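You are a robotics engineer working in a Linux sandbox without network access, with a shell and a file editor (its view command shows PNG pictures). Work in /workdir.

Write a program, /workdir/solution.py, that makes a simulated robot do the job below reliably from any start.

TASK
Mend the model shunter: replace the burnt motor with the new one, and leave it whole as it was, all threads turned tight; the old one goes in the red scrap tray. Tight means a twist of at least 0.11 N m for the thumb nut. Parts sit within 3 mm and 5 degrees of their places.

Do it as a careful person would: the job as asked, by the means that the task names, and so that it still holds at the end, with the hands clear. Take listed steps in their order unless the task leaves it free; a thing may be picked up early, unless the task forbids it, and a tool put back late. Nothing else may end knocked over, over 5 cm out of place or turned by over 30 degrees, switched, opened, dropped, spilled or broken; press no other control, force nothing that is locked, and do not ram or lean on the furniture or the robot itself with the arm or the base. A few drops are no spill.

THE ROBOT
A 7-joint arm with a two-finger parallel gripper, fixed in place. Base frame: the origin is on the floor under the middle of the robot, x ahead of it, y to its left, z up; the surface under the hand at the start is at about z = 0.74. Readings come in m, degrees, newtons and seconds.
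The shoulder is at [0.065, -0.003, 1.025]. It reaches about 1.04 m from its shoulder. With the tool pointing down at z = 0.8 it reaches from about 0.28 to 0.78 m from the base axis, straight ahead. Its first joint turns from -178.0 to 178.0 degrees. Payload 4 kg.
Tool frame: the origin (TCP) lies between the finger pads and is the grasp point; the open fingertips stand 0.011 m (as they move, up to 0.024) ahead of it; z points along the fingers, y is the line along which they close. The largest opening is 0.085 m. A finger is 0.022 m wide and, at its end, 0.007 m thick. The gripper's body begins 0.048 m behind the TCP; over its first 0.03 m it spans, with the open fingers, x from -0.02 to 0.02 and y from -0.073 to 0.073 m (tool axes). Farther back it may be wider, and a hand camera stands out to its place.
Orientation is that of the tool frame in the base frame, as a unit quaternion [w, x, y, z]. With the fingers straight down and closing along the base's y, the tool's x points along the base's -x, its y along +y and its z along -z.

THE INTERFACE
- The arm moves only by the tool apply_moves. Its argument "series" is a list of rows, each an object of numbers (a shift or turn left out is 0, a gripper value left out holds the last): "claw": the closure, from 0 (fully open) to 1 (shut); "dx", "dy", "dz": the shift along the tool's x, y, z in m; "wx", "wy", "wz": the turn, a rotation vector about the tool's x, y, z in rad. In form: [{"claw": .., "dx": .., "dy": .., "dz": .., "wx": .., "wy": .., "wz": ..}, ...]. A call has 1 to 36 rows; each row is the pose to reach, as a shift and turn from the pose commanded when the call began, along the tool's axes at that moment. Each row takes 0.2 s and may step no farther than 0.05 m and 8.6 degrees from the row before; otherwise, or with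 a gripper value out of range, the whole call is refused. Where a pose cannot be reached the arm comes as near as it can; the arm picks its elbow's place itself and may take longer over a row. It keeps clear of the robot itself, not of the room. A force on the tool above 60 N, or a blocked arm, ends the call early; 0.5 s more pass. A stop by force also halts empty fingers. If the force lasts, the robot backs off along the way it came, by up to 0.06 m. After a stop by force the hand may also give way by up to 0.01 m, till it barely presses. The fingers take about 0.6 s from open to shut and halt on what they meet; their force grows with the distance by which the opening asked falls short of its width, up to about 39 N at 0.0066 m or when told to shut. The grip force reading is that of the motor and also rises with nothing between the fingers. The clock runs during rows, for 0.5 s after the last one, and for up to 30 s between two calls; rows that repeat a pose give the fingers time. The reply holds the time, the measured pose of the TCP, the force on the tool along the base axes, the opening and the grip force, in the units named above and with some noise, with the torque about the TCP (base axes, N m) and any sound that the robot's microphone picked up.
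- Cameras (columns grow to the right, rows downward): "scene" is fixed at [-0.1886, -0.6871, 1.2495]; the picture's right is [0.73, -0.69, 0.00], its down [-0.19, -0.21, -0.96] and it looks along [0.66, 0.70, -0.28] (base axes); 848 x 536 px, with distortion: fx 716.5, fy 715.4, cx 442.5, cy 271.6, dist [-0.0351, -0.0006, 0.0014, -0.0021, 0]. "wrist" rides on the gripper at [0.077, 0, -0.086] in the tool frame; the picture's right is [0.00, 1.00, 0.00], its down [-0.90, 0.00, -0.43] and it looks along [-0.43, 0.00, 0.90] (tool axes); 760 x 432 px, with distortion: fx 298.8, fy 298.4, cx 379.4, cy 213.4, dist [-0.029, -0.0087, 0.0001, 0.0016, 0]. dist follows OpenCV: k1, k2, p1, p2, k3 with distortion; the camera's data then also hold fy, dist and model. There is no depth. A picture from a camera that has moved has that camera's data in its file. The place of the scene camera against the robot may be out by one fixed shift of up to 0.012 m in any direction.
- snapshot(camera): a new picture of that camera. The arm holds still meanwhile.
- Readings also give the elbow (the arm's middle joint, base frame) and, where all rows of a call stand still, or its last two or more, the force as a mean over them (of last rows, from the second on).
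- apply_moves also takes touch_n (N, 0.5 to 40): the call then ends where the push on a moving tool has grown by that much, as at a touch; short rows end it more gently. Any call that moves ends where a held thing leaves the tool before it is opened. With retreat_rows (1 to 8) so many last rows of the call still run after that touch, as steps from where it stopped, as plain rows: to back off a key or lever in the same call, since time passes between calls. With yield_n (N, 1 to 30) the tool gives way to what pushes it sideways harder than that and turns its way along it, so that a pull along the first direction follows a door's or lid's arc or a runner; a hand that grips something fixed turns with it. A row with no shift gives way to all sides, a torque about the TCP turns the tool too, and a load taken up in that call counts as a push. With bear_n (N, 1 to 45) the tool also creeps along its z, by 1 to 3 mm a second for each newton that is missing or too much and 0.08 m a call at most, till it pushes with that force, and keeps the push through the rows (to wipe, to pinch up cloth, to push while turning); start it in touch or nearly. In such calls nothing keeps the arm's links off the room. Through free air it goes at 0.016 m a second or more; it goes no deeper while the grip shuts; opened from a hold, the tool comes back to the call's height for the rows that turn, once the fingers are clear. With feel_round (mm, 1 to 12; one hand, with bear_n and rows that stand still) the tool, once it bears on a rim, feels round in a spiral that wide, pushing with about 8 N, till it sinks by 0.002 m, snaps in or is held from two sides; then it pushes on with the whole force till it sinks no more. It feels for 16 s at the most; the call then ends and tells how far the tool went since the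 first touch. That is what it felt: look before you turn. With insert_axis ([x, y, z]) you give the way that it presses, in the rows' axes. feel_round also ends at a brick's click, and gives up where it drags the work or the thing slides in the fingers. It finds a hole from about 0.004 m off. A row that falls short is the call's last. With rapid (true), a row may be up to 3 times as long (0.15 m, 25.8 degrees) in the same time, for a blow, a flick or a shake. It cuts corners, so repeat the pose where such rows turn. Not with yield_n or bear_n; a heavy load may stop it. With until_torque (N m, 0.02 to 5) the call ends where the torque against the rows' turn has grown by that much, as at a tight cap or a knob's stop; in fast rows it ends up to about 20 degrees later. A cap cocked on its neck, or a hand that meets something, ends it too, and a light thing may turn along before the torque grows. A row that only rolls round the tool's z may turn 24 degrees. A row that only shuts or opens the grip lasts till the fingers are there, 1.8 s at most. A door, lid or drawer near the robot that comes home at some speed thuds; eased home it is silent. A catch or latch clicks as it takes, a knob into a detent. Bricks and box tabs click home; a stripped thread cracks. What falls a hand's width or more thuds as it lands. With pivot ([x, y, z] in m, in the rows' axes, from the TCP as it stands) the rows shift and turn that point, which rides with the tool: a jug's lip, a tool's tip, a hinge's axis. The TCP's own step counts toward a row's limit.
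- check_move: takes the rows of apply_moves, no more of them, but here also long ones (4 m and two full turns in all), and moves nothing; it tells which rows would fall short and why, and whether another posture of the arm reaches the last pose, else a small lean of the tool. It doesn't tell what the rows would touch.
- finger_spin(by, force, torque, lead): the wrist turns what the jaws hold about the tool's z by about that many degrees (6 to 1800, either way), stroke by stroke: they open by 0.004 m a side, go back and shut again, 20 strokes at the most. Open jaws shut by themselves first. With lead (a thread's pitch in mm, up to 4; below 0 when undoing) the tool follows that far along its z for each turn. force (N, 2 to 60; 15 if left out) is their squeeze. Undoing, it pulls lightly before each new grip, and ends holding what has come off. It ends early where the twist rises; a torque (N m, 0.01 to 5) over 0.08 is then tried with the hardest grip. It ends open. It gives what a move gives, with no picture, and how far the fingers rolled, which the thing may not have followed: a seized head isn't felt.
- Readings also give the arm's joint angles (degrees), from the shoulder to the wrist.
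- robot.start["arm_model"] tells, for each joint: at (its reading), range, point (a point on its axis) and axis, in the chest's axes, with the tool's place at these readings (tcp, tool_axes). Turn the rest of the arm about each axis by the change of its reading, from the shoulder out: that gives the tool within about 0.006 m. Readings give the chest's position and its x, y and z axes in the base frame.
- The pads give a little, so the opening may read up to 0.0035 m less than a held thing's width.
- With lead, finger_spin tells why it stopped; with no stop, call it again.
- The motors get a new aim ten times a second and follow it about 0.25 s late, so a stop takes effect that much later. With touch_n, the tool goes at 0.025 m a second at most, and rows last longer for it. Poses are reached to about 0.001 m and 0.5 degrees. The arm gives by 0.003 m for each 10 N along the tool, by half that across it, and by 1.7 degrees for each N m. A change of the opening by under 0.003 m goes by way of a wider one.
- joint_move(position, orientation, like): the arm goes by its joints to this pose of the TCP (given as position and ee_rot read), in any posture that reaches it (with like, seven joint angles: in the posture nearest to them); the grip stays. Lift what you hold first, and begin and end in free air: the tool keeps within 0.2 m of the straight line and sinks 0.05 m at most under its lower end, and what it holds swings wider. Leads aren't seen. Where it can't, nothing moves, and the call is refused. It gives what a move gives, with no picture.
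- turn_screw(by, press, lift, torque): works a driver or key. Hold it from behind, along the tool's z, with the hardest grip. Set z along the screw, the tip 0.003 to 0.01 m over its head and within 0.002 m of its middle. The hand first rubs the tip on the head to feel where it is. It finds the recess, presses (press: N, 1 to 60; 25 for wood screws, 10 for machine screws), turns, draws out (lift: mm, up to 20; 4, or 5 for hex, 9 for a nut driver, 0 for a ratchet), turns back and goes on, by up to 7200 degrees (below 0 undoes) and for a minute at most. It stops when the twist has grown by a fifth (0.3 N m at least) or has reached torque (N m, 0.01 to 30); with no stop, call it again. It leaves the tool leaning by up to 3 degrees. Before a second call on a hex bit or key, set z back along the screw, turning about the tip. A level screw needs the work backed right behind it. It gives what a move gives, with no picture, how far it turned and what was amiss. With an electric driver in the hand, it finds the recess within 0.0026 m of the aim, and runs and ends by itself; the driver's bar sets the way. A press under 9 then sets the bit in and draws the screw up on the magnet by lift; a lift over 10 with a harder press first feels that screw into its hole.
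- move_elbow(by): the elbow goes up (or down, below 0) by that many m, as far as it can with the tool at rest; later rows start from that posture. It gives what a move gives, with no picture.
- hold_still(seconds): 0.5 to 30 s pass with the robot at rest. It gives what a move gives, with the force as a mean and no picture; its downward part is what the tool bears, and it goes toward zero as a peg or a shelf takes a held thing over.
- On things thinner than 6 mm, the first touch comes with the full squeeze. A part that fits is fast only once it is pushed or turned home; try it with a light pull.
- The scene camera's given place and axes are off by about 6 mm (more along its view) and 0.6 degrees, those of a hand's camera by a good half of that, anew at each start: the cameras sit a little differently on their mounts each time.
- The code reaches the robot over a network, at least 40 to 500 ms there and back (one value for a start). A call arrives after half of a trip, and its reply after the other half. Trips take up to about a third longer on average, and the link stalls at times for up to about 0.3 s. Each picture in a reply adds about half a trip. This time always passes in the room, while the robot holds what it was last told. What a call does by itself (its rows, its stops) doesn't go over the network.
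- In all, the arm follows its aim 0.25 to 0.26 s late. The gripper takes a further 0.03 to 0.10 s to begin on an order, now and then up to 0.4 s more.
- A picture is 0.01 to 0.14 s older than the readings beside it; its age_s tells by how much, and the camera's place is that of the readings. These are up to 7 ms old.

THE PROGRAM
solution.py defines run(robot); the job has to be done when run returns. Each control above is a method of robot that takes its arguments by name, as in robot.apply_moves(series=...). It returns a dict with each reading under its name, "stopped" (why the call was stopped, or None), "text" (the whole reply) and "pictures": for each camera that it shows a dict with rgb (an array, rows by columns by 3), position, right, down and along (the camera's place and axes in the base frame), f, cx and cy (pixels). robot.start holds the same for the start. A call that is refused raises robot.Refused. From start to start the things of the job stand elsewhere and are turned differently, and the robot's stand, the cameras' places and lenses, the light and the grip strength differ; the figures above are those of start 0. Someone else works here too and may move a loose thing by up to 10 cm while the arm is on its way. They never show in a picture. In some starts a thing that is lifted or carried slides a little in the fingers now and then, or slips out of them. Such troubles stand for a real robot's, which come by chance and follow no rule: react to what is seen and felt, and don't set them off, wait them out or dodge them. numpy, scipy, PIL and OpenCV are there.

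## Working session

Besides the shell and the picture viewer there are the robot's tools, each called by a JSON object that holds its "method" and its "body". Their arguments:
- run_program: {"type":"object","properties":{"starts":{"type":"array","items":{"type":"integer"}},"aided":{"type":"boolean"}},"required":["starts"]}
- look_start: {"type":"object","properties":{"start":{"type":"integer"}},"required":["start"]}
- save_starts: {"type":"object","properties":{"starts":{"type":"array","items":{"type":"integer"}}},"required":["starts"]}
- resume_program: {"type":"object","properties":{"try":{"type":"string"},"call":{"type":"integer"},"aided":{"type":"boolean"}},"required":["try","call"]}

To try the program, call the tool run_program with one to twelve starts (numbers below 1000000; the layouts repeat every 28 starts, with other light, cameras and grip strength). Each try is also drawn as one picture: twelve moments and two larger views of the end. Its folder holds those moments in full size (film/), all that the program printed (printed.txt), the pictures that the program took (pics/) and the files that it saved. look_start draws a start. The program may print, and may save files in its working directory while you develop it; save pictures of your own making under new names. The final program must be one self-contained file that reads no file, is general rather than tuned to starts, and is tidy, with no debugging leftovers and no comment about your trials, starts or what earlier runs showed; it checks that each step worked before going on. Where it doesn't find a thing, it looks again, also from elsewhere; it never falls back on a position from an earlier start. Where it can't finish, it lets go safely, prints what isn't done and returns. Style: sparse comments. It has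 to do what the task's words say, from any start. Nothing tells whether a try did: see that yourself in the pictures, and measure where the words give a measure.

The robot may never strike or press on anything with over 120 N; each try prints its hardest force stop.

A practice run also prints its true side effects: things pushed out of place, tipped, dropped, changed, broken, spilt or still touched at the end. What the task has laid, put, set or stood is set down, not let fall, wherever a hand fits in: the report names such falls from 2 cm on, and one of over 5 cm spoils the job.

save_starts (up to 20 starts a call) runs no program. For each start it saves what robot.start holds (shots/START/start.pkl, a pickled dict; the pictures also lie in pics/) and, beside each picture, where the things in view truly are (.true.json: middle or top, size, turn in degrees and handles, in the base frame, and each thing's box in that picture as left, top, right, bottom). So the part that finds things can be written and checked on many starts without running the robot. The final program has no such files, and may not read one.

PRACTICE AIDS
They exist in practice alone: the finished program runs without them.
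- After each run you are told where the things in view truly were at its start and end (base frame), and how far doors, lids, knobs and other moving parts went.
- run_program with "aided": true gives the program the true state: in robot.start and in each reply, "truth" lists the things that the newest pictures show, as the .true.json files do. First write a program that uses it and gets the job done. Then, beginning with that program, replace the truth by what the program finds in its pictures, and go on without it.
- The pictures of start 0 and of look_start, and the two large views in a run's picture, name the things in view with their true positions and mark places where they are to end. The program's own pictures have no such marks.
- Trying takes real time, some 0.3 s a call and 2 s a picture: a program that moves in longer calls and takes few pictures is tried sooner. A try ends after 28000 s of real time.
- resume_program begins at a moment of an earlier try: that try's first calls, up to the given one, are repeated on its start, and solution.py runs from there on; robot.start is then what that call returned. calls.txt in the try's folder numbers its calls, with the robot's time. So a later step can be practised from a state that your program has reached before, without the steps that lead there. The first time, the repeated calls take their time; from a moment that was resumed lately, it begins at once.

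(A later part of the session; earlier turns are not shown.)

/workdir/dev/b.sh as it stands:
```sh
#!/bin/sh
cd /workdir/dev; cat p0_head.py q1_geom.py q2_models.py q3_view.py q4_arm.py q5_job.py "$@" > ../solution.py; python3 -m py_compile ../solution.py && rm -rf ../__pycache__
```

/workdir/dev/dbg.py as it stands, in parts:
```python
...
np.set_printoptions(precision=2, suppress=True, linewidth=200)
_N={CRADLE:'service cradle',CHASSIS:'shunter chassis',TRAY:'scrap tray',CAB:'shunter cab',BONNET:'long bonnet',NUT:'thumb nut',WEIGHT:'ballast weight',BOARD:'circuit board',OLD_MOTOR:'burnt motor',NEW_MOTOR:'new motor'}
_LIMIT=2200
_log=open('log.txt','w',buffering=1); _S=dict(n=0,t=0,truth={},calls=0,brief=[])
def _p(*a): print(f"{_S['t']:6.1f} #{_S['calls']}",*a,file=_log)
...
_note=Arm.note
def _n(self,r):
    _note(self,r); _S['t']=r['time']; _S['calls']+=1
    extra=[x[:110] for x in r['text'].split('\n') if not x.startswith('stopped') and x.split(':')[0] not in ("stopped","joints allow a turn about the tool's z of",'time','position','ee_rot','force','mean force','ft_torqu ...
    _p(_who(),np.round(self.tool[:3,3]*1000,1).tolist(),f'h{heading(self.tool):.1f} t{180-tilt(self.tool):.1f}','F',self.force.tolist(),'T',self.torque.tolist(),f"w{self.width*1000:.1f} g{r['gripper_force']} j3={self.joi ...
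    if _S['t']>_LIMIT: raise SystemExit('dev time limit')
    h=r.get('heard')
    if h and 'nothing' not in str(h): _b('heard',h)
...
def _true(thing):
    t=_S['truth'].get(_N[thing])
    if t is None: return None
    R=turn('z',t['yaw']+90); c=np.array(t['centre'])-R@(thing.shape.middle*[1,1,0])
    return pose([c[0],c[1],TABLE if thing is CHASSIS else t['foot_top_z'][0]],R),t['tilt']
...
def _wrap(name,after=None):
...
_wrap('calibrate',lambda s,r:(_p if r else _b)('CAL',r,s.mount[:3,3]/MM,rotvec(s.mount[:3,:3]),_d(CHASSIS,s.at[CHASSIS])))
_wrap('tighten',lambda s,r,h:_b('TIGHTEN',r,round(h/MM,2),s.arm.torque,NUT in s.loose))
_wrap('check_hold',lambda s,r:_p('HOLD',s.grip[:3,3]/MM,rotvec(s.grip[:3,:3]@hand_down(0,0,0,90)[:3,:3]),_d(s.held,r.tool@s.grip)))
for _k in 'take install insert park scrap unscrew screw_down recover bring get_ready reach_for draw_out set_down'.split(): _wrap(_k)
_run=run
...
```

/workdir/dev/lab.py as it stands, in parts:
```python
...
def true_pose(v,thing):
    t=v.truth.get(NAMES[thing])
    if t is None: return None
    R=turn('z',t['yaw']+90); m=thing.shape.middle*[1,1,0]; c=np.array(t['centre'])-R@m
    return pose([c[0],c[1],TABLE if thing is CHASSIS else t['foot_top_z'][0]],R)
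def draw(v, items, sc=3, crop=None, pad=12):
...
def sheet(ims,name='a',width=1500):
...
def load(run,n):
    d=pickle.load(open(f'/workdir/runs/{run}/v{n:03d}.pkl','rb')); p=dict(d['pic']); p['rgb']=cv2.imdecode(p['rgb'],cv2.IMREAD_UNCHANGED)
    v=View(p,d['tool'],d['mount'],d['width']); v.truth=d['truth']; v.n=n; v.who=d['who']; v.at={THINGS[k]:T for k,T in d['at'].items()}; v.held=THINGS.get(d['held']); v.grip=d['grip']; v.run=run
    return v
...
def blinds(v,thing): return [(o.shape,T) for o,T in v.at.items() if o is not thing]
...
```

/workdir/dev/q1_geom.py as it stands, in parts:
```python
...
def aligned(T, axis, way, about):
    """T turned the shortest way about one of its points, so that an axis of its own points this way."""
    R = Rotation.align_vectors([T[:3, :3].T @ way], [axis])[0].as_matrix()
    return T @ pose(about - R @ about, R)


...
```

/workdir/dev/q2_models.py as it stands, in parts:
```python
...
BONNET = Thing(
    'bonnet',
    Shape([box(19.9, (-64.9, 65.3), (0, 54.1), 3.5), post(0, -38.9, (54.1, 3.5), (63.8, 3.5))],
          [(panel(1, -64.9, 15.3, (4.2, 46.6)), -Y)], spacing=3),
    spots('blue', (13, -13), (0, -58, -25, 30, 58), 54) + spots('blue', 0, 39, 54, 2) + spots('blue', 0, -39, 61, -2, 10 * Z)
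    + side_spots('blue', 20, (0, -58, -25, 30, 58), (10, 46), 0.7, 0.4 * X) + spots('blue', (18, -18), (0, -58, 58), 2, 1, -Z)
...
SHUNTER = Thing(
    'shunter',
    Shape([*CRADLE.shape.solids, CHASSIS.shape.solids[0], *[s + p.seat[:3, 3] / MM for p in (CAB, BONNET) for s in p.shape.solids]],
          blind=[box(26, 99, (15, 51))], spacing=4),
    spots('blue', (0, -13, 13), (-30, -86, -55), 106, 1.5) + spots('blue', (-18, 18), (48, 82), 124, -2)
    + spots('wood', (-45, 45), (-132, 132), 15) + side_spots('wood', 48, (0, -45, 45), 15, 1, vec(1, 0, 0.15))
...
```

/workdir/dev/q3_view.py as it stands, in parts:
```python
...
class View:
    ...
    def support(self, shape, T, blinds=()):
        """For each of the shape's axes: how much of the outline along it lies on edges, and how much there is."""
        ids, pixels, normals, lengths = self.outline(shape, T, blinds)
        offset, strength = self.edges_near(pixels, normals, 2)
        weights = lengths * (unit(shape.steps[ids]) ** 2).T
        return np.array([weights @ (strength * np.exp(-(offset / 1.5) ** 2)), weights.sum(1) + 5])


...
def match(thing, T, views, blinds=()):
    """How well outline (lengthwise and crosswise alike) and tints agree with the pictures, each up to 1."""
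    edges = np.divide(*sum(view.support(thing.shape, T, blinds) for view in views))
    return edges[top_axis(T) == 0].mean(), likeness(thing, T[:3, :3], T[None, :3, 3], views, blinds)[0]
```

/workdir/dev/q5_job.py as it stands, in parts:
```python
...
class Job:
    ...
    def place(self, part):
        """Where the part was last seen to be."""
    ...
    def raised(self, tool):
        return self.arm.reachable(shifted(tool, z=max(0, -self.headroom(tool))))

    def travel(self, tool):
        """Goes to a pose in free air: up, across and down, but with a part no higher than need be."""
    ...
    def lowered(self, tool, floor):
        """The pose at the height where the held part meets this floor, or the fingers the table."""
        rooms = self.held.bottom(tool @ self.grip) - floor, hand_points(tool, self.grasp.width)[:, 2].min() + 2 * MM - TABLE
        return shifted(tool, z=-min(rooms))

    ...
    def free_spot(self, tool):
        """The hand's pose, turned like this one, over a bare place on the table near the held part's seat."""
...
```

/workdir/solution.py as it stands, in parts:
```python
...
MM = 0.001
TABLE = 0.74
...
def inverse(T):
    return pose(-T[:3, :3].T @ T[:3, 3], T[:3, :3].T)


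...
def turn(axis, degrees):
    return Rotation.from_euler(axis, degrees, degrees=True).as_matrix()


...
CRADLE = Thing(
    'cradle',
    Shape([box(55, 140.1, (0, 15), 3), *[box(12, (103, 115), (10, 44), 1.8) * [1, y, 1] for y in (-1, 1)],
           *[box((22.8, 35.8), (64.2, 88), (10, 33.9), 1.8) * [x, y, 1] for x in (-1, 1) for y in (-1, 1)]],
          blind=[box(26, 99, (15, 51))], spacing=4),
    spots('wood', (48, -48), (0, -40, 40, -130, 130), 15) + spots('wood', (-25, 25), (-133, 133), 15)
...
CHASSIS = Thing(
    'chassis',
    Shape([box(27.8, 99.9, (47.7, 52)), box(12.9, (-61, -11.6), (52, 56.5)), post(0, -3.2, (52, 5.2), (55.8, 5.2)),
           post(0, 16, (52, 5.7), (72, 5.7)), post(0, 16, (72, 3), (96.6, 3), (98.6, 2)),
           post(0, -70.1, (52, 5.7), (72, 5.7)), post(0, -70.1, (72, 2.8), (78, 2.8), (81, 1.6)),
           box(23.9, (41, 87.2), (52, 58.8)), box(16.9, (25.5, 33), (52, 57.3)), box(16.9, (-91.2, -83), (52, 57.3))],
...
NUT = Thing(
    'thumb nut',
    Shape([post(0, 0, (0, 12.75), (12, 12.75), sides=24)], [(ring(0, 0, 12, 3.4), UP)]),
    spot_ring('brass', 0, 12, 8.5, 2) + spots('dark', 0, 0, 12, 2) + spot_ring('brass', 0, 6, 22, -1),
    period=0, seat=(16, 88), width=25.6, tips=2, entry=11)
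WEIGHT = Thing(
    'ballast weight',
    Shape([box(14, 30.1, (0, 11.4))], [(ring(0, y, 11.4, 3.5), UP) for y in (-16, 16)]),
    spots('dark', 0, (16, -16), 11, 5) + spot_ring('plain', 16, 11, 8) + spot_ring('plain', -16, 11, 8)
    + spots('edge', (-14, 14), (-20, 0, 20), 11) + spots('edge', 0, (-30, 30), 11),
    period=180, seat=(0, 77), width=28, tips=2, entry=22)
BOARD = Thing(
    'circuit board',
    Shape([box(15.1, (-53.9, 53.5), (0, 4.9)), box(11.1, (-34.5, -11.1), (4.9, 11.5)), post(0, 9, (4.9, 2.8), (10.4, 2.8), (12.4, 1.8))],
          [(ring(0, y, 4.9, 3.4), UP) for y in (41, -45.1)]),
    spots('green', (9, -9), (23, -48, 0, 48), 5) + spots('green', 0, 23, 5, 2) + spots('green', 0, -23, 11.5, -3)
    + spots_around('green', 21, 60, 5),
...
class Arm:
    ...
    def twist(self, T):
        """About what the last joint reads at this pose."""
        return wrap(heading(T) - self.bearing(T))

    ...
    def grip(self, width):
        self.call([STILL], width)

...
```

```bash
cd /workdir/dev; sed -n '421,$p' q5_job.py
```

```text
    def let_go(self):
        part, self.held = self.held, None
        self.at[part] = self.arm.tool @ self.grip
        self.arm.grip(min(OPEN, self.grasp.width + 0.018))

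    def back_off(self):
        """Draws the open fingers up and away."""
        self.arm.feel(shifted(self.arm.tool, z=0.012), 6, 4 * MM)
        self.arm.go(self.raised(self.arm.tool))

    def lowered(self, tool, floor):
        """The pose at the height where the held part meets this floor, or the fingers the table."""
        rooms = self.held.bottom(tool @ self.grip) - floor, hand_points(tool, self.grasp.width)[:, 2].min() + 2 * MM - TABLE
        return shifted(tool, z=-min(rooms))

    def set_down(self, tool, floor):
        """Lowers the held part under this pose till it touches a surface at about this height."""
        part, tool = self.held, self.lowered(tool, floor)
        self.arm.go(shifted(tool, z=0.022))
        if not self.arm.feel(shifted(tool, z=5 * MM), 2.5, 5 * MM):
            self.arm.feel(shifted(tool, z=-0.015), 2.5, 1.5 * MM)
        self.keep_hold(part)
        T = self.arm.tool @ self.grip
        T = self.lay_flat(T) if part is BOARD and tilt(T) > 45 and self.grasp.up[1] else T
        self.let_go()
        self.at[part] = part.lying(T, top_axis(T), floor)
        if self.grasp.up[2] < 1:
            self.fallen.add(part)
        self.back_off()

    def lay_flat(self, T):
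        """With the held board standing on its far end, brings the near end down; it swivels between the pads."""
        start, corners = self.arm.tool, self.held.corners(T)
        foot, pad = corners[corners[:, 2].argmin()], vec(0, 0, tip_ahead(self.span) - 5 * MM)
        arc = []
        for share in np.linspace(0, 1, 21)[1:]:
            swing = pose(foot, from_rotvec(start[:3, 1] * share * (tilt(T) - 8))) @ pose(-foot)
            arc.append(nudged(swing @ start, (0, 0, 0, 0, -share * (tilt(T) + 45), 0), pad))
        self.arm.grip(self.span - MM)
        self.arm.follow(arc, touch_n=8)
        return swing @ T

    def free_spot(self, tool):
        """The hand's pose, turned like this one, over a bare place on the table near the held part's seat."""
        def free(T):
            corners = part.corners(T @ self.grip)
            margins = [(thing.corners(P), 0.08 if leaning else 0.06 if max(part.size[2], thing.size[2]) > 0.05 else 0.045)
                       for thing, P in self.others(part) if not self.aboard(thing, P)]
            if any(gap(corners, body) < margin for body, margin in margins) or self.clearance(part, T, self.grasp.width) < 0.01:
                return False
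            low, high = corners.min(0) - 0.025, corners.max(0) + 0.025
            points = np.mgrid[low[0]:high[0]:8j, low[1]:high[1]:10j, TABLE:TABLE:1j].reshape(3, -1).T
            shown = [np.minimum(view.tint(TINTS.index('plain'), points), -view.tint(TINTS.index('edge'), points))
                     for view in itertools.chain(*self.surveys)]
            return (np.max(shown, axis=0) > 0).all()

        part, leaning = self.held, slant(tool) > 40
        seat = self.seat(part)
        wish = apply(seat, (0, part.bay[1], 0))[:2] - part.bay[0] * unit(seat[:2, 3])
        places = [vec(x, y) for x in np.arange(0.34, 0.64, 0.01) for y in np.arange(-0.46, 0.48, 0.01)
                  if (0.6 if leaning else 0.36) < math.hypot(x, y) < 0.68]
        for x, y in sorted(places, key=lambda place: np.linalg.norm(place - wish)):
            bearing = self.arm.bearing(standing(x, y, 0))
            towards = bearing if leaning else bearing + 45 if self.grasp.up[2] < 1 else heading(seat) + 90
            T = self.lowered(pose((x, y, 1), turn('z', towards - heading(tool)) @ tool[:3, :3]), TABLE)
            if free(T):
                return T
        raise Trouble(f'there is no room for the {part.name}')

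    def park(self):
        """Puts the held part aside; the thin board goes on the weight, where the fingers can get well round it."""
        part = self.held
        if part is BOARD and self.grasp.up[2] == 1 and self.place(WEIGHT) == 'table':
            tool, floor = self.at[WEIGHT] @ inverse(self.grip), self.at[WEIGHT][2, 3] + WEIGHT.size[2]
        if not (part is BOARD and self.grasp.up[2] == 1 and self.place(WEIGHT) == 'table') or abs(self.arm.twist(tool)) > 150:
            tool, floor = self.free_spot(aligned(self.arm.tool, self.grip[:3, :3] @ self.grasp.up, Z, np.zeros(3))), TABLE
        self.travel(self.raised(self.lowered(tool, floor)))
        self.keep_hold(part)
        self.set_down(tool, floor)

    def scrap(self):
        part = self.held
        for _ in range(4):
            self.travel(self.viewpoint(TRAY))
            last, self.at[TRAY] = self.at[TRAY], self.find(TRAY, [self.look()])
            self.keep_hold(part)
            if apart(last, self.at[TRAY])[0] < 0.02:
                self.travel(self.raised(self.tray_pose()))
                if match(TRAY, self.at[TRAY], [self.look()], self.blinds(TRAY))[1] > 0.4:
                    self.keep_hold(part)
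                    return self.set_down(self.tray_pose(), TABLE + 4 * MM)
        raise Trouble('the scrap tray is not seen clearly')

    def install(self):
        part = self.held
        for _ in range(4):
            self.travel(self.raised(self.seat(part) @ inverse(self.grip)))
            if self.follow_shunter([self.check_hold()]):
                break
        else:
            raise Trouble('the shunter is not seen clearly')
        if tilt(self.at[part]) > 4:
            raise Trouble(f'the {part.name} has shifted in the fingers')
        for aside in (0, 1, -1, 2, -2):
            if self.insert(self.seat(part) @ pose((0, aside * MM, 0)) @ inverse(self.grip)):
                if part is NUT:
                    self.screw_down()
                else:
                    self.let_go()
                self.at[part] = self.seat(part)
                return self.back_off()
        raise Trouble(f'the {part.name} does not go in')

    def insert(self, home):
        """Lowers the held part on to its guides; draws it out again unless it gets home."""
        part, above = self.held, shifted(home, z=self.held.entry + 4 * MM)
        depth = home[2, 3] + (THREAD if part is NUT else 0)
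        self.arm.clicked = False
        if self.arm.feel(above, 4, 4 * MM):
            self.keep_hold(part)
            raise Trouble(f'something is in the way of the {part.name}')
        self.arm.feel(shifted(home, z=depth - home[2, 3] - 4 * MM), 4, 1.5 * MM)
        self.keep_hold(part)
        if self.arm.tool[2, 3] > depth + MM or part is CAB:
            self.arm.press(14 if part is CAB else 5)
            self.keep_hold(part)
        if self.arm.clicked if part is CAB else self.arm.tool[2, 3] < depth + 3.2 * MM:
            return True
        self.arm.feel(shifted(self.arm.tool, z=above[2, 3] - self.arm.tool[2, 3]), 14 if part is CAB else 6)
        self.keep_hold(part)
        return False

    # ------------------------------------------------------------ the thumb nut

    def regrip_nut(self, twist, height, squeeze):
        """Takes the nut anew, with the wrist at this twist and the nut this high over its seat."""
        grasp = grasp_at(NUT, Z, Y)
        self.arm.grip(grasp.width + 0.012)
        back = 30 * round((twist - self.arm.twist(self.arm.tool)) / 30)
        if back:
            self.arm.roll(back, pace=20)
        self.at[NUT] = standing(*self.at[NUT][:2, 3], heading(self.arm.aim) - 90, self.seat(NUT)[2, 3] + np.clip(height, 0, THREAD))
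        self.arm.settle(self.at[NUT] @ grasp.tool)
        self.close_on(grasp.width, squeeze)

    def unscrew(self):
        """Undoes the nut till it lifts off; gives the hand's pose at the last grip."""
        self.nut_tight = False
        height = max(0.0, self.at[NUT][2, 3] - self.seat(NUT)[2, 3])
        for stroke in range(22):
            self.regrip_nut(-90, height, OPEN)
            start, late = self.arm.tool, height > THREAD - 0.8 * PITCH
            height += PITCH / 360 * self.arm.roll(180, PITCH / 2 + 2 * MM * late, until_torque=0.15 if late and stroke else 0.4)
            if late and not self.arm.feel(shifted(self.arm.tool, z=8 * MM), 3) and self.arm.tool[2, 3] > start[2, 3] + 6 * MM:
                return start
        raise Trouble('the thumb nut does not come off')

    def screw_down(self):
        """Runs the nut down in a light grip, which slips before the thread can suffer, then tightens it."""
        self.at[NUT], self.held = self.seat(NUT), None
        self.close_on(NUT.size[0], 2.5 * MM)
        height = THREAD
        for stroke in range(18):
            height += PITCH / 360 * self.arm.roll(-180, -PITCH / 2 - MM * (stroke < 2), until_torque=0.08)
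            if (self.arm.stopped or height < -0.4 * PITCH) and self.tighten(height):
                self.nut_tight = height < 1.5 * PITCH
                break
            self.regrip_nut(90, height, 2.5 * MM)
        self.arm.grip(NUT.size[0] + 0.012)

    def tighten(self, height):
        """Turns the nut slowly in a firm grip; tells whether it has come to bear the full twist."""
        for _ in range(4):
            self.regrip_nut(90, height, OPEN)
            turned = self.arm.roll(-60, pace=1.7, until_torque=TIGHT)
            if not self.arm.stopped or turned > -8:
                break
        return bool(self.arm.stopped)

    # ------------------------------------------------------------ the whole

    def bring(self, part, goal):
        """Moves the part to its seat, the table or the tray, and sees that it is there."""
        snag = 'it does not stay there'
        for _ in range(14):
            try:
                self.inspect(part)
                place = self.place(part)
                if place == goal and (self.nut_tight or (part, goal) != (NUT, 'seat')):
                    return
                grasp = self.choose_grasp(part, may_turn=goal != 'tray')
                square = place == 'table' and grasp.cost == 0 and slant(self.hand_at(grasp, self.at[part])) < 2
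                self.take(part, grasp)
                if goal == 'tray':
                    self.scrap()
                elif goal == 'seat' and square:
                    self.install()
                else:
                    self.park()
            except Trouble as trouble:
                snag = trouble
                self.recover()
        raise Trouble(f'the {part.name} did not get to the {goal} ({snag})')

    def recover(self):
        """Ends with an empty hand, clear of everything."""
        for _ in range(2):
            with contextlib.suppress(Trouble):
                if self.holding():
                    self.fallen.add(self.held)
                    return self.park()
        if self.holding():
            self.arm.feel(shifted(self.arm.tool, z=TABLE - self.arm.tool[2, 3]), 2.5, 4 * MM)
            self.let_go()
        self.arm.grip(min(OPEN, max(self.arm.width + 0.008, 0.03)) if self.arm.width > 2 * MM else 0)
        self.back_off()

    def mend(self):
        self.get_ready()
        if not any(self.calibrate() for _ in range(3)):
            raise Trouble('the shunter is not seen clearly')
        for thing in (TRAY, NEW_MOTOR):
            self.at[thing] = self.hunt(thing)
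        while self.todo:
            self.bring(*self.todo[0])
            del self.todo[0]
        self.travel(hand_down(0.5, 0, 1.02, 90))


def run(robot):
    job = Job(robot)
    try:
        job.mend()
        print('The shunter is mended.')
    except (Trouble, robot.Refused) as trouble:
        with contextlib.suppress(Trouble, robot.Refused):
            job.recover()
        print(f'Stopped: {trouble}. Not done:', ', '.join(f'{part.name} to the {goal}' for part, goal in job.todo) or 'nothing')
```

```bash
cd /workdir/dev; cat lab.py; ls /workdir /workdir/runs | head -70; ls /workdir/runs/017* | head; nproc
```

```text
import pickle, glob, os, sys, time, json
D='/workdir/dev/'
for f in ('p0_head.py','q1_geom.py','q2_models.py','q3_view.py'): exec(open(D+f).read())
np.set_printoptions(precision=2, suppress=True, linewidth=170)
NAMES={CRADLE:'service cradle',CHASSIS:'shunter chassis',TRAY:'scrap tray',CAB:'shunter cab',BONNET:'long bonnet',NUT:'thumb nut',WEIGHT:'ballast weight',BOARD:'circuit board',OLD_MOTOR:'burnt motor',NEW_MOTOR:'new motor'}
def tool_of(d): q=d['ee_rot']; return pose(d['position'], Rotation.from_quat(q[1:]+q[:1]).as_matrix())
def load11(run,name,M=None):
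    d=pickle.load(open(f'/workdir/runs/{run}/snap_{name}.pkl','rb')); p=d['pictures']['wrist']; tool=tool_of(d)
    v=View(p,tool,inverse(tool)@camera_pose(p)@(np.eye(4) if M is None else M),d['grip_width']); v.truth={t['name']:t for t in d.get('truth',[])}; v.name=name
    return v
def true_pose(v,thing):
    t=v.truth.get(NAMES[thing])
    if t is None: return None
    R=turn('z',t['yaw']+90); m=thing.shape.middle*[1,1,0]; c=np.array(t['centre'])-R@m
    return pose([c[0],c[1],TABLE if thing is CHASSIS else t['foot_top_z'][0]],R)
def draw(v, items, sc=3, crop=None, pad=12):
    im=cv2.resize(v.rgb[:,:,::-1].clip(0,255).astype(np.uint8),None,fx=sc,fy=sc,interpolation=cv2.INTER_CUBIC)
    allp=[]
    for k,(s,T) in enumerate(items):
        ids,px,n,L=v.outline(s,T,[o for j,o in enumerate(items) if j!=k]); allp.append(px)
        for p in px: cv2.circle(im,tuple(int(round(c*16)) for c in (p+0.5)*sc-0.5),12,[(0,255,0),(255,0,255),(0,255,255),(255,255,0)][k%4],-1,cv2.LINE_AA,4)
    if crop is None:
        p=np.vstack(allp); crop=[*np.maximum(p.min(0)-pad,0).astype(int),*(p.max(0)+pad).astype(int)]
    return im[int(crop[1]*sc):int(crop[3]*sc),int(crop[0]*sc):int(crop[2]*sc)][::-1,::-1]
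def sheet(ims,name='a',width=1500):
    rows=[];cur=[];w=0
    for im in ims:
        if cur and w+im.shape[1]>width: rows.append(cur);cur=[];w=0
        cur.append(im);w+=im.shape[1]
    rows.append(cur)
    H=sum(max(i.shape[0] for i in r) for r in rows); W=max(sum(i.shape[1] for i in r) for r in rows)
    out=np.zeros((H,W,3),np.uint8);y=0
    for r in rows:
        x=0
        for i in r: out[y:y+i.shape[0],x:x+i.shape[1]]=i;x+=i.shape[1]
        y+=max(i.shape[0] for i in r)
    cv2.imwrite(f'/workdir/v/{name}.png',out)
THINGS={t.name:t for t in NAMES}
def load(run,n):
    d=pickle.load(open(f'/workdir/runs/{run}/v{n:03d}.pkl','rb')); p=dict(d['pic']); p['rgb']=cv2.imdecode(p['rgb'],cv2.IMREAD_UNCHANGED)
    v=View(p,d['tool'],d['mount'],d['width']); v.truth=d['truth']; v.n=n; v.who=d['who']; v.at={THINGS[k]:T for k,T in d['at'].items()}; v.held=THINGS.get(d['held']); v.grip=d['grip']; v.run=run
    return v
def log(run): return open(f'/workdir/runs/{run}/log.txt').read().split('\n')
def blinds(v,thing): return [(o.shape,T) for o,T in v.at.items() if o is not thing]
for f in ('q4_arm.py','q5_job.py'): exec(open(D+f).read())
_st=pickle.load(open(sorted(glob.glob('/workdir/shots/*/start.pkl'))[0],'rb'))
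class _R: start=_st
def job_of(v):
    j=Job(_R); j.at=dict(v.at); j.mount=inverse(v.tool)@v.camera; j.arm.tool=j.arm.aim=v.tool; return j
def err(v,th,T):
    t=v.truth.get(NAMES.get(th,'shunter chassis'))
    if T is None: return 'NONE'
    s=f'up {top_axis(T).astype(int).tolist()} tilt {tilt(T):.0f} h {heading(T):.0f}'
    if t: s+=f" err {np.round((apply(T,th.shape.middle)-t.get('centre',t.get('top')))/MM,1).tolist()} truetilt {t.get('tilt')} trueyaw {t['yaw']+90}"
    return s
/workdir:
dev
pics
runs
shots
solution.py
start0
v

/workdir/runs:
003_start1
004_start1
005_start1
006_start1
007_start1
008_start1
009_start1
010_start1
011_start0
011_start3
011_start7
012_start0
012_start13
012_start15
012_start25
012_start3
012_start7
013_start0
013_start12
013_start15
013_start19
013_start2
013_start26
013_start3
013_start6
014_start12
015_start25
016_start25
017_start0
017_start25
017_start7
/workdir/runs/017_start0:
calls.txt
film
film.png
log.txt
pics
printed.txt
solution.py
v001.pkl
v002.pkl
2
```

```bash
cd /workdir/dev; python3 - <<'E'
s=open('dbg.py').read()
s=s.replace("'T',self.torque.tolist()","'T',r.get('ft_torque')")
s=s.replace("_note(self,r); _S['t']","_note(self,r); _S['tq']=r.get('ft_torque'); _S['t']")
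s=s.replace("s.arm.torque,NUT in s.loose","_S['tq']")
s=s.replace("_N={CRADLE:","_N={SHUNTER:'shunter chassis',CRADLE:")
s=s.replace("TABLE if thing is CHASSIS else","TABLE if thing in (CHASSIS,SHUNTER) else")
s=s.replace("""    R=turn('z',t['yaw']+90); c=""","""    if 'centre' not in t or 'foot_top_z' not in t: return None
    R=turn('z',t['yaw']+90); c=""")
s=s.replace("draw_out set_down'","draw_out set_down lay_flat find'")
s=s.replace("_wrap('check_hold'","_wrap('choose_grasp',lambda s,r,t,*a:_p('GRASP',t.name,'up',np.round(r.up,2),'cost',round(r.cost,2),'w',round(r.width*1000,1),r.tool[:3,3]/MM))\n_wrap('check_hold'")
s=s.replace("_LIMIT=2200","_LIMIT=2600")
open('dbg.py','w').write(s)
s=open('q5_job.py').read()
old=s[s.index("        part = self.held\n        if part is BOARD and self.grasp.up[2] == 1"):s.index("        self.travel(self.raised(self.lowered(tool, floor)))")]
new='''        part = self.held
        tool, floor = self.at[WEIGHT] @ inverse(self.grip), self.at[WEIGHT][2, 3] + WEIGHT.size[2]
        stacked = part is BOARD and self.grasp.up[2] == 1 and self.place(WEIGHT) == 'table' and abs(self.arm.twist(tool)) < 150
        if not stacked:
            tool, floor = self.free_spot(aligned(self.arm.tool, self.grip[:3, :3] @ self.grasp.up, Z, np.zeros(3))), TABLE
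'''
s=s.replace(old,new)
open('q5_job.py','w').write(s)
E
./b.sh dbg.py; python3 -m pyflakes ../solution.py 2>/dev/null | head
```

```text
(no output)
```

{"method": "run_program", "body": {"starts": [0], "aided": true}}

```text
start 0: the program ran to its end; ended at 1184 s after 741 calls; force stops 0; side effects: none; picture: runs/018_start0/film.png
truly, at the start (base frame, m): new motor middle [0.631, -0.103, 0.756], turned 124.0 degrees; long bonnet middle [0.655, 0.101, 0.824], turned -90.0 degrees; shunter cab middle [0.655, 0.191, 0.829], turned -90.0 degrees; red scrap tray top [0.695, 0.392, 0.744], turned -76.0 degrees
truly, at the end (base frame, m): long bonnet middle [0.655, 0.1, 0.824], turned -90.0 degrees; shunter cab middle [0.656, 0.19, 0.829], turned -90.0 degrees; burnt motor middle [0.686, 0.388, 0.754], turned -149.0 degrees; red scrap tray top [0.695, 0.391, 0.744], turned -76.0 degrees; shunter chassis middle [0.656, 0.13, 0.798], turned -90.0 degrees; service cradle middle [0.655, 0.13, 0.762], turned -90.0 degrees; spares board middle [0.657, -0.174, 0.743], turned -110.0 degrees
The shunter is mended.
149 heard pop
702 TROUBLE in install the circuit board does not go in
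978 TIGHTEN True -0.03 [-0.02, 0.0, -0.11]
1051 HUNTED cradle [654.3, 130.2, 740.0] h-0.0 t0.0 ERR [-0.7, 0.2, -0.0] -0.0 truetilt 0
1095 HUNTED cradle [654.3, 130.0, 740.0] h0.2 t0.0 ERR [-0.7, -0.0, -0.0] 0.2 truetilt 0
1166 heard snap
time 1183.6 real 906 looks 117
```

```bash
cd /workdir/runs/018_start0; grep -E ">>|SEEN|HOLD|\*\*|GRASP" log.txt | grep -vE ">> (choose_grasp|check_hold|inspect|reach_for|draw_out|take|find)" | grep -v GRASP | cut -c1-210 | sed -n 1,200p | awk '$1>540 && $1<860'
```

```text
 543.8 #353 SEEN astray new motor [627.2, -96.4, 744.3] h-146.9 t8.8 ERR [1.2, -0.9, 4.3] -0.9 truetilt 14 | chassis [655.5, 129.4, 740.0] h0.2 t0.0 ERR [-0.5, -0.6, -0.0] 0.2 truetilt 0 | off seat [ -29.13 -18
 557.1 #364 HOLD [-0.2   0.15 33.23] [-0.    0.15  0.  ] new motor [629.3, -97.0, 766.6] h-147.0 t8.9 ERR [1.2, -1.6, 4.6] -0.0 truetilt 13
 557.1 #364 >> park
 566.2 #365 >> set_down
 586.2 #383 SEEN table new motor [360.0, 161.1, 740.0] h-0.5 t0.0 ERR [0.0, 0.2, -0.0] -0.5 truetilt 0 | chassis [655.5, 129.4, 740.0] h0.2 t0.0 ERR [-0.5, -0.6, -0.0] 0.2 truetilt 0 | off seat [-295.44   68.93
 603.2 #398 HOLD [-0.44  0.11 33.45] [ 0. -0.  0.] new motor [359.7, 158.7, 765.1] h-0.2 t0.2 ERR [-0.3, -0.2, -0.9] -0.2 truetilt 0
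 603.2 #398 >> install
 610.9 #401 HOLD [ 0.33  0.06 31.96] [ 0. -0.  0.] new motor [656.0, 93.1, 851.7] h0.2 t0.1 ERR [0.0, 1.2, 0.7] 0.2 truetilt 0
 610.9 #401 >> insert
 630.9 #415 SEEN seat new motor [655.6, 92.7, 792.0] h-0.1 t0.0 ERR [-0.4, -0.2, 0.0] -0.1 truetilt 0 | chassis [655.4, 129.4, 740.0] h-0.0 t0.0 ERR [-0.6, -0.6, -0.0] -0.0 truetilt 0 | off seat [ 0.14 -0.42  0
 630.9 #415 >> bring circuit board seat
 639.6 #421 SEEN table circuit board [510.3, -39.3, 750.5] h1.3 t0.0 ERR [0.3, -0.5, -0.5] 0.3 truetilt 0 | chassis [655.4, 129.4, 740.0] h-0.0 t0.0 ERR [-0.6, -0.6, -0.0] -0.0 truetilt 0 | off seat [-145.13 -1
 656.3 #435 HOLD [-0.23  0.15 15.92] [-0.   0.4  0. ] circuit board [509.5, -38.6, 773.5] h1.2 t0.1 ERR [0.5, 1.2, 0.5] 0.2 truetilt 0
 656.3 #435 >> install
 662.5 #438 HOLD [ 1.64 -0.17 12.09] [-0.   0.4  0. ] circuit board [656.3, 105.8, 863.8] h-0.3 t0.2 ERR [0.3, 2.6, 3.8] 0.7 truetilt 0
 662.5 #438 >> insert
 669.8 #442 >> insert
 677.0 #446 >> insert
 682.8 #450 >> insert
 694.1 #454 >> insert
 702.5 #458 ** TROUBLE in install the circuit board does not go in
 702.5 #458 >> recover
 702.5 #458 >> park
 706.9 #459 >> set_down
 719.0 #471 SEEN table circuit board [512.6, -41.9, 751.2] h1.4 t0.0 ERR [0.6, -0.1, 0.2] 0.4 truetilt 0 | chassis [655.8, 129.5, 740.0] h0.2 t0.0 ERR [-0.2, 0.5, -0.0] 0.2 truetilt 0 | off seat [-143.88 -145.8
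 740.6 #482 HOLD [-0.16  0.15 16.99] [-0.    0.08  0.  ] circuit board [511.3, -41.4, 772.1] h1.3 t0.2 ERR [0.3, -0.6, -0.9] 0.3 truetilt 0
 740.6 #482 >> install
 746.8 #485 HOLD [-0.03 -0.   17.01] [-0.    0.08  0.  ] circuit board [654.3, 103.9, 860.1] h0.2 t0.2 ERR [0.3, -0.3, -0.9] 0.2 truetilt 0
 746.8 #485 >> insert
 766.7 #498 SEEN seat circuit board [656.4, 104.6, 812.0] h0.3 t0.0 ERR [0.4, 0.4, 0.0] 0.3 truetilt 0 | chassis [656.0, 129.4, 740.0] h0.1 t0.0 ERR [0.0, 0.4, -0.0] 0.1 truetilt 0 | off seat [0.34 0.2  0.  ]
 766.7 #498 >> bring ballast weight seat
 775.1 #504 SEEN table ballast weight [510.9, -39.5, 740.0] h1.7 t0.0 ERR [-0.1, -0.5, 0.0] 0.7 truetilt 0 | chassis [656.0, 129.4, 740.0] h0.1 t0.0 ERR [0.0, 0.4, -0.0] 0.1 truetilt 0 | off seat [-145.43 -168.
 789.5 #517 HOLD [-0.05  0.1  26.78] [-0.    0.16  0.  ] ballast weight [512.8, -37.7, 764.4] h1.9 t0.3 ERR [-0.2, -0.7, -0.6] 0.9 truetilt 0
 789.5 #517 >> install
 795.9 #520 HOLD [-0.29 -0.02 27.64] [-0.    0.16  0.  ] ballast weight [656.2, 127.9, 850.0] h-0.3 t0.2 ERR [0.2, -0.1, -1.0] 0.7 truetilt 0
 795.9 #520 >> insert
 811.2 #532 SEEN seat ballast weight [656.2, 129.7, 817.0] h0.2 t0.0 ERR [0.2, -0.3, 0.0] 0.2 truetilt 0 | chassis [655.5, 129.5, 740.0] h0.4 t0.0 ERR [-0.5, 0.5, -0.0] 0.4 truetilt 0 | off seat [0.8  0.13 0.  
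 811.2 #532 >> bring thumb nut seat
 818.2 #538 SEEN table thumb nut [519.8, 48.7, 740.0] h-0.2 t0.0 ERR [-0.2, -0.3, 0.0] 0.0 truetilt 0 | chassis [655.5, 129.5, 740.0] h0.4 t0.0 ERR [-0.5, 0.5, -0.0] 0.4 truetilt 0 | off seat [-136.25  -95.85  
 830.8 #549 HOLD [-0.44  0.04 27.26] [-0. -0.  0.] thumb nut [521.2, 47.5, 762.7] h-0.3 t0.2 ERR [0.2, -0.5, -1.3] 0.0 truetilt 0
 830.8 #549 >> install
 835.9 #552 HOLD [-0.31  0.04 26.72] [-0. -0.  0.] thumb nut [654.6, 145.1, 851.1] h0.6 t0.2 ERR [-0.4, -0.9, -0.9] -0.0 truetilt 0
 835.9 #552 >> insert
 839.6 #554 >> screw_down
```

View /workdir/runs/018_start0/film.png

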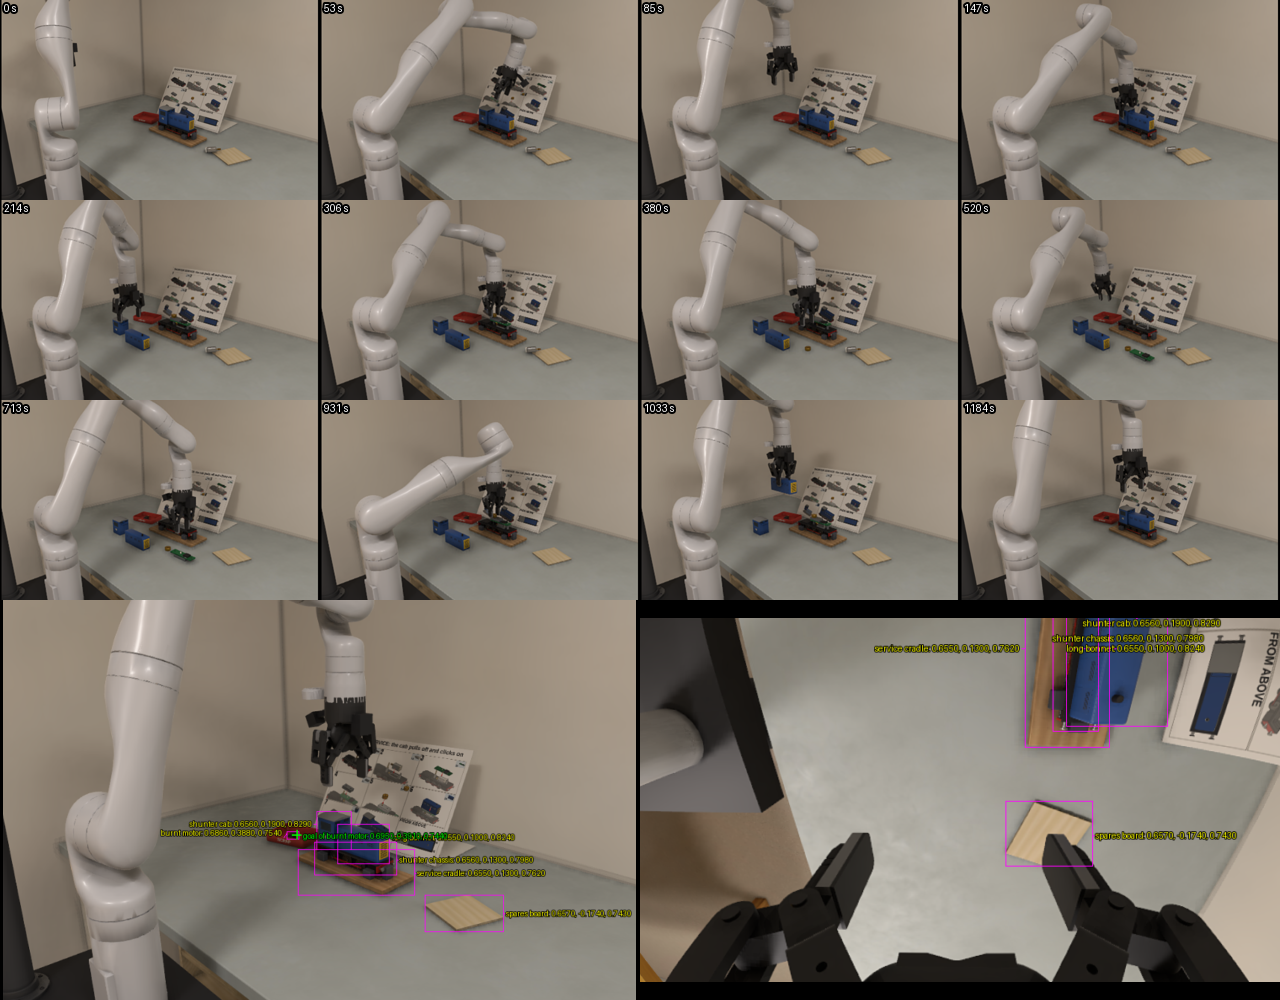

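```bash
cd /workdir/runs/018_start0; awk '$1>=655 && $1<=663' log.txt | grep -E "match|LOOK" | cut -c1-200; echo; awk '$1>=1028 && $1<=1125' log.txt | grep -E "match|LOOK|HUNT|>> (install|insert|inspect)" | cut -c1-220 | head -60
```

```text
 656.3 #435 LOOK 71 check_hold<take<bring
 656.3 #435    match belief<check_hold<take [71] circuit board [509.5, -38.7, 773.5] h0.8 t0.4 ERR [0.5, 1.1, 0.5] -0.2 truetilt 0 [0.66 0.83]
 656.3 #435    match belief<check_hold<take [71] circuit board [509.5, -38.7, 773.4] h0.8 t0.5 ERR [0.5, 1.1, 0.4] -0.2 truetilt 0 [0.67 0.83]
 656.3 #435    match belief<check_hold<take [71] circuit board [509.7, -38.4, 771.4] h1.1 t2.0 ERR [0.7, 1.4, -1.6] 0.1 truetilt 0 [0.54 0.84]
 656.3 #435    match belief<check_hold<take [71] circuit board [509.4, -38.2, 768.3] h0.9 t4.5 ERR [0.4, 1.6, -4.7] -0.1 truetilt 0 [0.52 0.71]
 656.3 #435    match belief<check_hold<take [71] circuit board [510.6, -38.0, 762.1] h1.7 t5.6 ERR [1.6, 1.8, -10.9] 0.7 truetilt 0 [0.22 0.75]
 656.3 #435    match belief<check_hold<take [71] circuit board [510.1, -37.4, 756.2] h0.9 t12.8 ERR [1.1, 2.4, -16.8] -0.1 truetilt 0 [0.31 0.47]
 656.3 #435    match belief<check_hold<take [71] circuit board [508.3, -38.5, 749.9] h3.2 t2.4 ERR [-0.7, 1.3, -23.1] 2.2 truetilt 0 [0.18 0.39]
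 656.3 #435    match belief<check_hold<take [71] circuit board [507.8, -38.6, 748.1] h3.5 t1.5 ERR [-1.2, 1.2, -24.9] 2.5 truetilt 0 [0.17 0.26]
 656.3 #435    match belief<check_hold<take [71] circuit board [507.1, -37.5, 740.1] h3.0 t4.4 ERR [-1.9, 2.3, -32.9] 2.0 truetilt 0 [0.22 0.35]
 662.5 #438 LOOK 72 check_hold<install<bring
 662.5 #438    match belief<check_hold<install [72] circuit board [656.3, 106.2, 863.8] h-0.1 t3.2 ERR [0.3, 3.0, 3.8] 0.9 truetilt 0 [0.53 0.88]
 662.5 #438    match belief<check_hold<install [72] circuit board [656.3, 106.2, 863.6] h-0.2 t3.4 ERR [0.3, 3.0, 3.6] 0.8 truetilt 0 [0.53 0.88]
 662.5 #438    match belief<check_hold<install [72] circuit board [656.7, 104.1, 856.8] h-0.3 t1.8 ERR [0.7, 0.9, -3.2] 0.7 truetilt 0 [0.45 0.9 ]
 662.5 #438    match belief<check_hold<install [72] circuit board [656.6, 105.9, 856.8] h-0.5 t0.6 ERR [0.5, 2.7, -3.2] 0.5 truetilt 0 [0.38 0.85]
 662.5 #438    match belief<check_hold<install [72] circuit board [657.7, 106.6, 852.3] h0.2 t7.1 ERR [1.7, 3.4, -7.7] 1.2 truetilt 0 [0.27 0.76]
 662.5 #438    match belief<check_hold<install [72] circuit board [657.8, 104.9, 840.6] h-1.4 t9.2 ERR [1.8, 1.7, -19.4] -0.4 truetilt 0 [0.23 0.47]
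 662.5 #438    match belief<check_hold<install [72] circuit board [658.1, 104.3, 839.3] h-1.8 t7.6 ERR [2.1, 1.1, -20.7] -0.8 truetilt 0 [0.24 0.47]
 662.5 #438    match belief<check_hold<install [72] circuit board [658.6, 104.4, 836.2] h-2.1 t0.5 ERR [2.6, 1.2, -23.8] -1.1 truetilt 0 [0.23 0.33]
 662.5 #438    match belief<check_hold<install [72] circuit board [656.8, 104.3, 824.9] h-0.1 t3.3 ERR [0.8, 1.1, -35.1] 0.9 truetilt 0 [0.19 0.47]
 662.5 #438    match belief<refine<follow_shunter [72] cradle [655.0, 129.3, 740.0] h0.1 t0.0 ERR [0.0, -0.7, -0.0] 0.1 truetilt 0 [0.58 0.71]

1029.9 #668 LOOK 99 look_twice<hunt<follow_shunter
1033.9 #671 LOOK 100 look_twice<hunt<follow_shunter
1033.9 #671    match belief<refine<search [99, 100] cradle [656.0, 129.4, 740.0] h-179.4 t0.0 ERR [1.0, -0.6, -0.0] 0.6 truetilt 0 [0.42 0.54]
1033.9 #671    match belief<refine<search [99, 100] cradle [78.6, 276.3, 740.0] h90.0 t0.0 ERR [-576.4, 146.3, -0.0] 90.0 truetilt 0 [0.47 0.43]
1033.9 #671    match belief<refine<search [99, 100] cradle [164.3, 361.3, 740.0] h-0.4 t0.0 ERR [-490.7, 231.3, -0.0] -0.4 truetilt 0 [0.52 0.26]
1046.9 #674 LOOK 101 look_twice<hunt<follow_shunter
1051.0 #677 LOOK 102 look_twice<hunt<follow_shunter
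1051.0 #677    match belief<refine<search [101, 102] cradle [654.3, 130.2, 740.0] h-0.0 t0.0 ERR [-0.7, 0.2, -0.0] -0.0 truetilt 0 [0.47 0.64]
1051.0 #677 ** HUNTED cradle [654.3, 130.2, 740.0] h-0.0 t0.0 ERR [-0.7, 0.2, -0.0] -0.0 truetilt 0
1066.6 #680 LOOK 103 check_hold<install<bring
1066.6 #680    match belief<check_hold<install [103] bonnet [655.0, 101.1, 849.4] h0.3 t0.6 ERR [0.0, 0.3, -0.6] 0.3 truetilt 0 [0.84 0.76]
1066.6 #680    match belief<check_hold<install [103] bonnet [655.0, 101.1, 849.3] h0.3 t0.7 ERR [0.0, 0.3, -0.7] 0.3 truetilt 0 [0.84 0.76]
1066.6 #680    match belief<check_hold<install [103] bonnet [655.1, 101.1, 849.2] h0.4 t0.8 ERR [0.1, 0.3, -0.8] 0.4 truetilt 0 [0.84 0.76]
1066.6 #680    match belief<check_hold<install [103] bonnet [656.4, 100.7, 843.9] h0.5 t0.4 ERR [1.4, -0.1, -6.1] 0.5 truetilt 0 [0.77 0.76]
1066.6 #680    match belief<check_hold<install [103] bonnet [656.4, 100.7, 843.8] h0.5 t0.4 ERR [1.4, -0.1, -6.2] 0.5 truetilt 0 [0.78 0.77]
1066.6 #680    match belief<check_hold<install [103] bonnet [655.0, 99.9, 837.3] h0.7 t1.4 ERR [0.0, -0.9, -12.7] 0.7 truetilt 0 [0.59 0.81]
1066.6 #680    match belief<check_hold<install [103] bonnet [655.0, 99.9, 836.9] h0.7 t1.3 ERR [0.0, -0.9, -13.1] 0.7 truetilt 0 [0.59 0.81]
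1066.6 #680    match belief<check_hold<install [103] bonnet [655.0, 99.9, 836.4] h0.8 t1.2 ERR [-0.0, -0.9, -13.6] 0.8 truetilt 0 [0.58 0.81]
1066.6 #680    match belief<check_hold<install [103] bonnet [655.0, 99.8, 836.0] h0.8 t1.1 ERR [-0.0, -1.0, -14.0] 0.8 truetilt 0 [0.56 0.81]
1066.6 #680    match belief<check_hold<install [103] bonnet [656.6, 98.6, 823.0] h1.1 t3.6 ERR [1.6, -2.2, -27.0] 1.1 truetilt 0 [0.35 0.58]
1066.6 #680    match belief<check_hold<install [103] bonnet [655.4, 97.8, 813.9] h0.4 t4.1 ERR [0.4, -3.0, -36.1] 0.4 truetilt 0 [0.34 0.49]
1066.6 #680    match belief<refine<follow_shunter [103] cradle [655.2, 129.8, 740.0] h0.1 t0.0 ERR [0.2, -0.2, 0.0] 0.1 truetilt 0 [0.41 0.56]
1072.3 #683 LOOK 104 look_twice<hunt<follow_shunter
1076.4 #686 LOOK 105 look_twice<hunt<follow_shunter
1076.4 #686    match belief<refine<search [104, 105] cradle [78.3, 275.9, 740.0] h90.1 t0.0 ERR [-576.7, 145.9, -0.0] -89.9 truetilt 0 [0.45 0.37]
1076.4 #686    match belief<refine<search [104, 105] cradle [164.4, 361.3, 740.0] h-0.5 t0.0 ERR [-490.6, 231.3, -0.0] -0.5 truetilt 0 [0.5  0.22]
1090.6 #689 LOOK 106 look_twice<hunt<follow_shunter
1094.7 #692 LOOK 107 look_twice<hunt<follow_shunter
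1094.7 #692    match belief<refine<search [106, 107] cradle [654.3, 130.0, 740.0] h0.2 t0.0 ERR [-0.7, -0.0, -0.0] 0.2 truetilt 0 [0.47 0.64]
1094.7 #692 ** HUNTED cradle [654.3, 130.0, 740.0] h0.2 t0.0 ERR [-0.7, -0.0, -0.0] 0.2 truetilt 0
1108.8 #695 LOOK 108 check_hold<install<bring
1108.8 #695    match belief<check_hold<install [108] bonnet [653.5, 101.4, 851.6] h0.5 t0.7 ERR [-0.5, 0.6, -1.4] 0.5 truetilt 0 [0.84 0.77]
1108.8 #695    match belief<check_hold<install [108] bonnet [653.5, 101.5, 851.5] h0.5 t0.9 ERR [-0.5, 0.7, -1.5] 0.5 truetilt 0 [0.83 0.77]
1108.8 #695    match belief<check_hold<install [108] bonnet [654.8, 101.0, 846.0] h0.7 t0.6 ERR [0.8, 0.2, -7.0] 0.7 truetilt 0 [0.78 0.76]
1108.8 #695    match belief<check_hold<install [108] bonnet [654.9, 101.0, 845.8] h0.7 t0.7 ERR [0.9, 0.2, -7.2] 0.7 truetilt 0 [0.78 0.76]
1108.8 #695    match belief<check_hold<install [108] bonnet [653.5, 100.3, 839.4] h0.9 t1.3 ERR [-0.5, -0.5, -13.6] 0.9 truetilt 0 [0.59 0.81]
1108.8 #695    match belief<check_hold<install [108] bonnet [653.5, 100.3, 839.0] h0.9 t1.2 ERR [-0.5, -0.5, -14.0] 0.9 truetilt 0 [0.59 0.81]
1108.8 #695    match belief<check_hold<install [108] bonnet [653.4, 100.2, 838.6] h1.0 t1.2 ERR [-0.6, -0.6, -14.4] 1.0 truetilt 0 [0.58 0.81]
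1108.8 #695    match belief<check_hold<install [108] bonnet [653.3, 100.1, 837.8] h1.1 t1.8 ERR [-0.7, -0.7, -15.2] 1.1 truetilt 0 [0.54 0.73]
1108.8 #695    match belief<check_hold<install [108] bonnet [654.9, 99.0, 825.3] h1.5 t3.2 ERR [0.9, -1.8, -27.7] 1.5 truetilt 0 [0.37 0.59]
1108.8 #695    match belief<check_hold<install [108] bonnet [653.5, 98.3, 817.2] h0.8 t3.9 ERR [-0.5, -2.5, -35.8] 0.8 truetilt 0 [0.34 0.52]
1108.8 #695    match belief<check_hold<install [108] bonnet [653.4, 98.0, 814.1] h0.8 t4.2 ERR [-0.6, -2.8, -38.9] 0.8 truetilt 0 [0.23 0.39]
1108.8 #695    match belief<refine<follow_shunter [108] cradle [654.3, 129.5, 740.0] h-0.3 t0.0 ERR [-0.7, -0.5, -0.0] -0.3 truetilt 0 [0.44 0.56]
1108.8 #695 >> insert
1118.9 #700 >> inspect bonnet
1122.2 #704 LOOK 109 look_twice<inspect<bring
1125.0 #707 LOOK 110 look_twice<inspect<bring
1125.0 #707    match belief<refine<follow_shunter [109, 110] cradle [654.8, 129.5, 740.0] h0.1 t0.0 ERR [-0.2, -0.5, 0.0] 0.1 truetilt 0 [0.62 0.73]
1125.0 #707    match belief<refine<inspect [109, 110] bonnet [654.8, 99.9, 791.9] h0.6 t0.6 ERR [-0.2, 0.1, -0.1] 0.6 truetilt 0 [0.75 0.91]
1125.0 #707    match belief<refine<inspect [109, 110] bonnet [655.3, 100.0, 791.9] h0.7 t0.0 ERR [0.3, 0.2, -0.1] 0.7 truetilt 0 [0.76 0.91]
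1125.0 #707    match belief<refine<inspect [109, 110] bonnet [654.9, 99.9, 791.9] h0.6 t0.6 ERR [-0.1, 0.1, -0.1] 0.6 truetilt 0 [0.75 0.91]
1125.0 #707    match belief<refine<inspect [109, 110] bonnet [655.3, 99.9, 791.9] h0.7 t0.0 ERR [0.3, 0.1, -0.1] 0.7 truetilt 0 [0.76 0.91]
1125.0 #707    match belief<refine<inspect [109, 110] bonnet [654.9, 99.9, 791.9] h0.6 t0.6 ERR [-0.1, 0.1, -0.1] 0.6 truetilt 0 [0.75 0.91]
1125.0 #707    match belief<refine<inspect [109, 110] bonnet [655.3, 100.0, 791.9] h0.7 t0.0 ERR [0.3, 0.2, -0.1] 0.7 truetilt 0 [0.76 0.91]
1125.0 #707    match belief<inspect<bring [109, 110] bonnet [655.3, 100.0, 792.0] h0.7 t0.0 ERR [0.3, 0.2, 0.0] 0.7 truetilt 0 [0.76 0.91]
1125.0 #707 >> inspect cab
```

```bash
cd /workdir/dev; cat > t10.py <<'E'
exec(open('lab.py').read())
r='018_start0'
ims=[]
for n,ths in ((71,[BOARD]),(72,[BOARD]),(103,[CRADLE,BONNET])):
    v=load(r,n)
    ims.append(cv2.resize(draw(v,[(t.shape,true_pose(v,t)) for t in ths],sc=2,crop=(150,0,610,432)),None,fx=.6,fy=.6,interpolation=cv2.INTER_AREA))
    for t in ths: print(n,t.name,match(t,true_pose(v,t),[v],blinds(v,t) if t is CRADLE else []), v.support(t.shape,true_pose(v,t),blinds(v,t) if t is CRADLE else []))
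sheet(ims,width=1700)
E
python3 t10.py
```

```text
71 circuit board (np.float64(0.5621573068853928), np.float64(0.8283950401856018)) [[208.   241.08  22.86]
 [337.35 474.81  54.47]]
72 circuit board (np.float64(0.4922854599407542), np.float64(0.8719824509577708)) [[171.6  226.64  17.78]
 [339.56 472.94  55.02]]
103 cradle (np.float64(0.41752086107821096), np.float64(0.5555555555555555)) [[  0.57 260.63   7.13]
 [  5.72 354.23  13.92]]
103 bonnet (np.float64(0.6945176244438132), np.float64(0.7632192875209608)) [[ 66.2  286.18  37.57]
 [ 95.65 410.62  59.93]]
```

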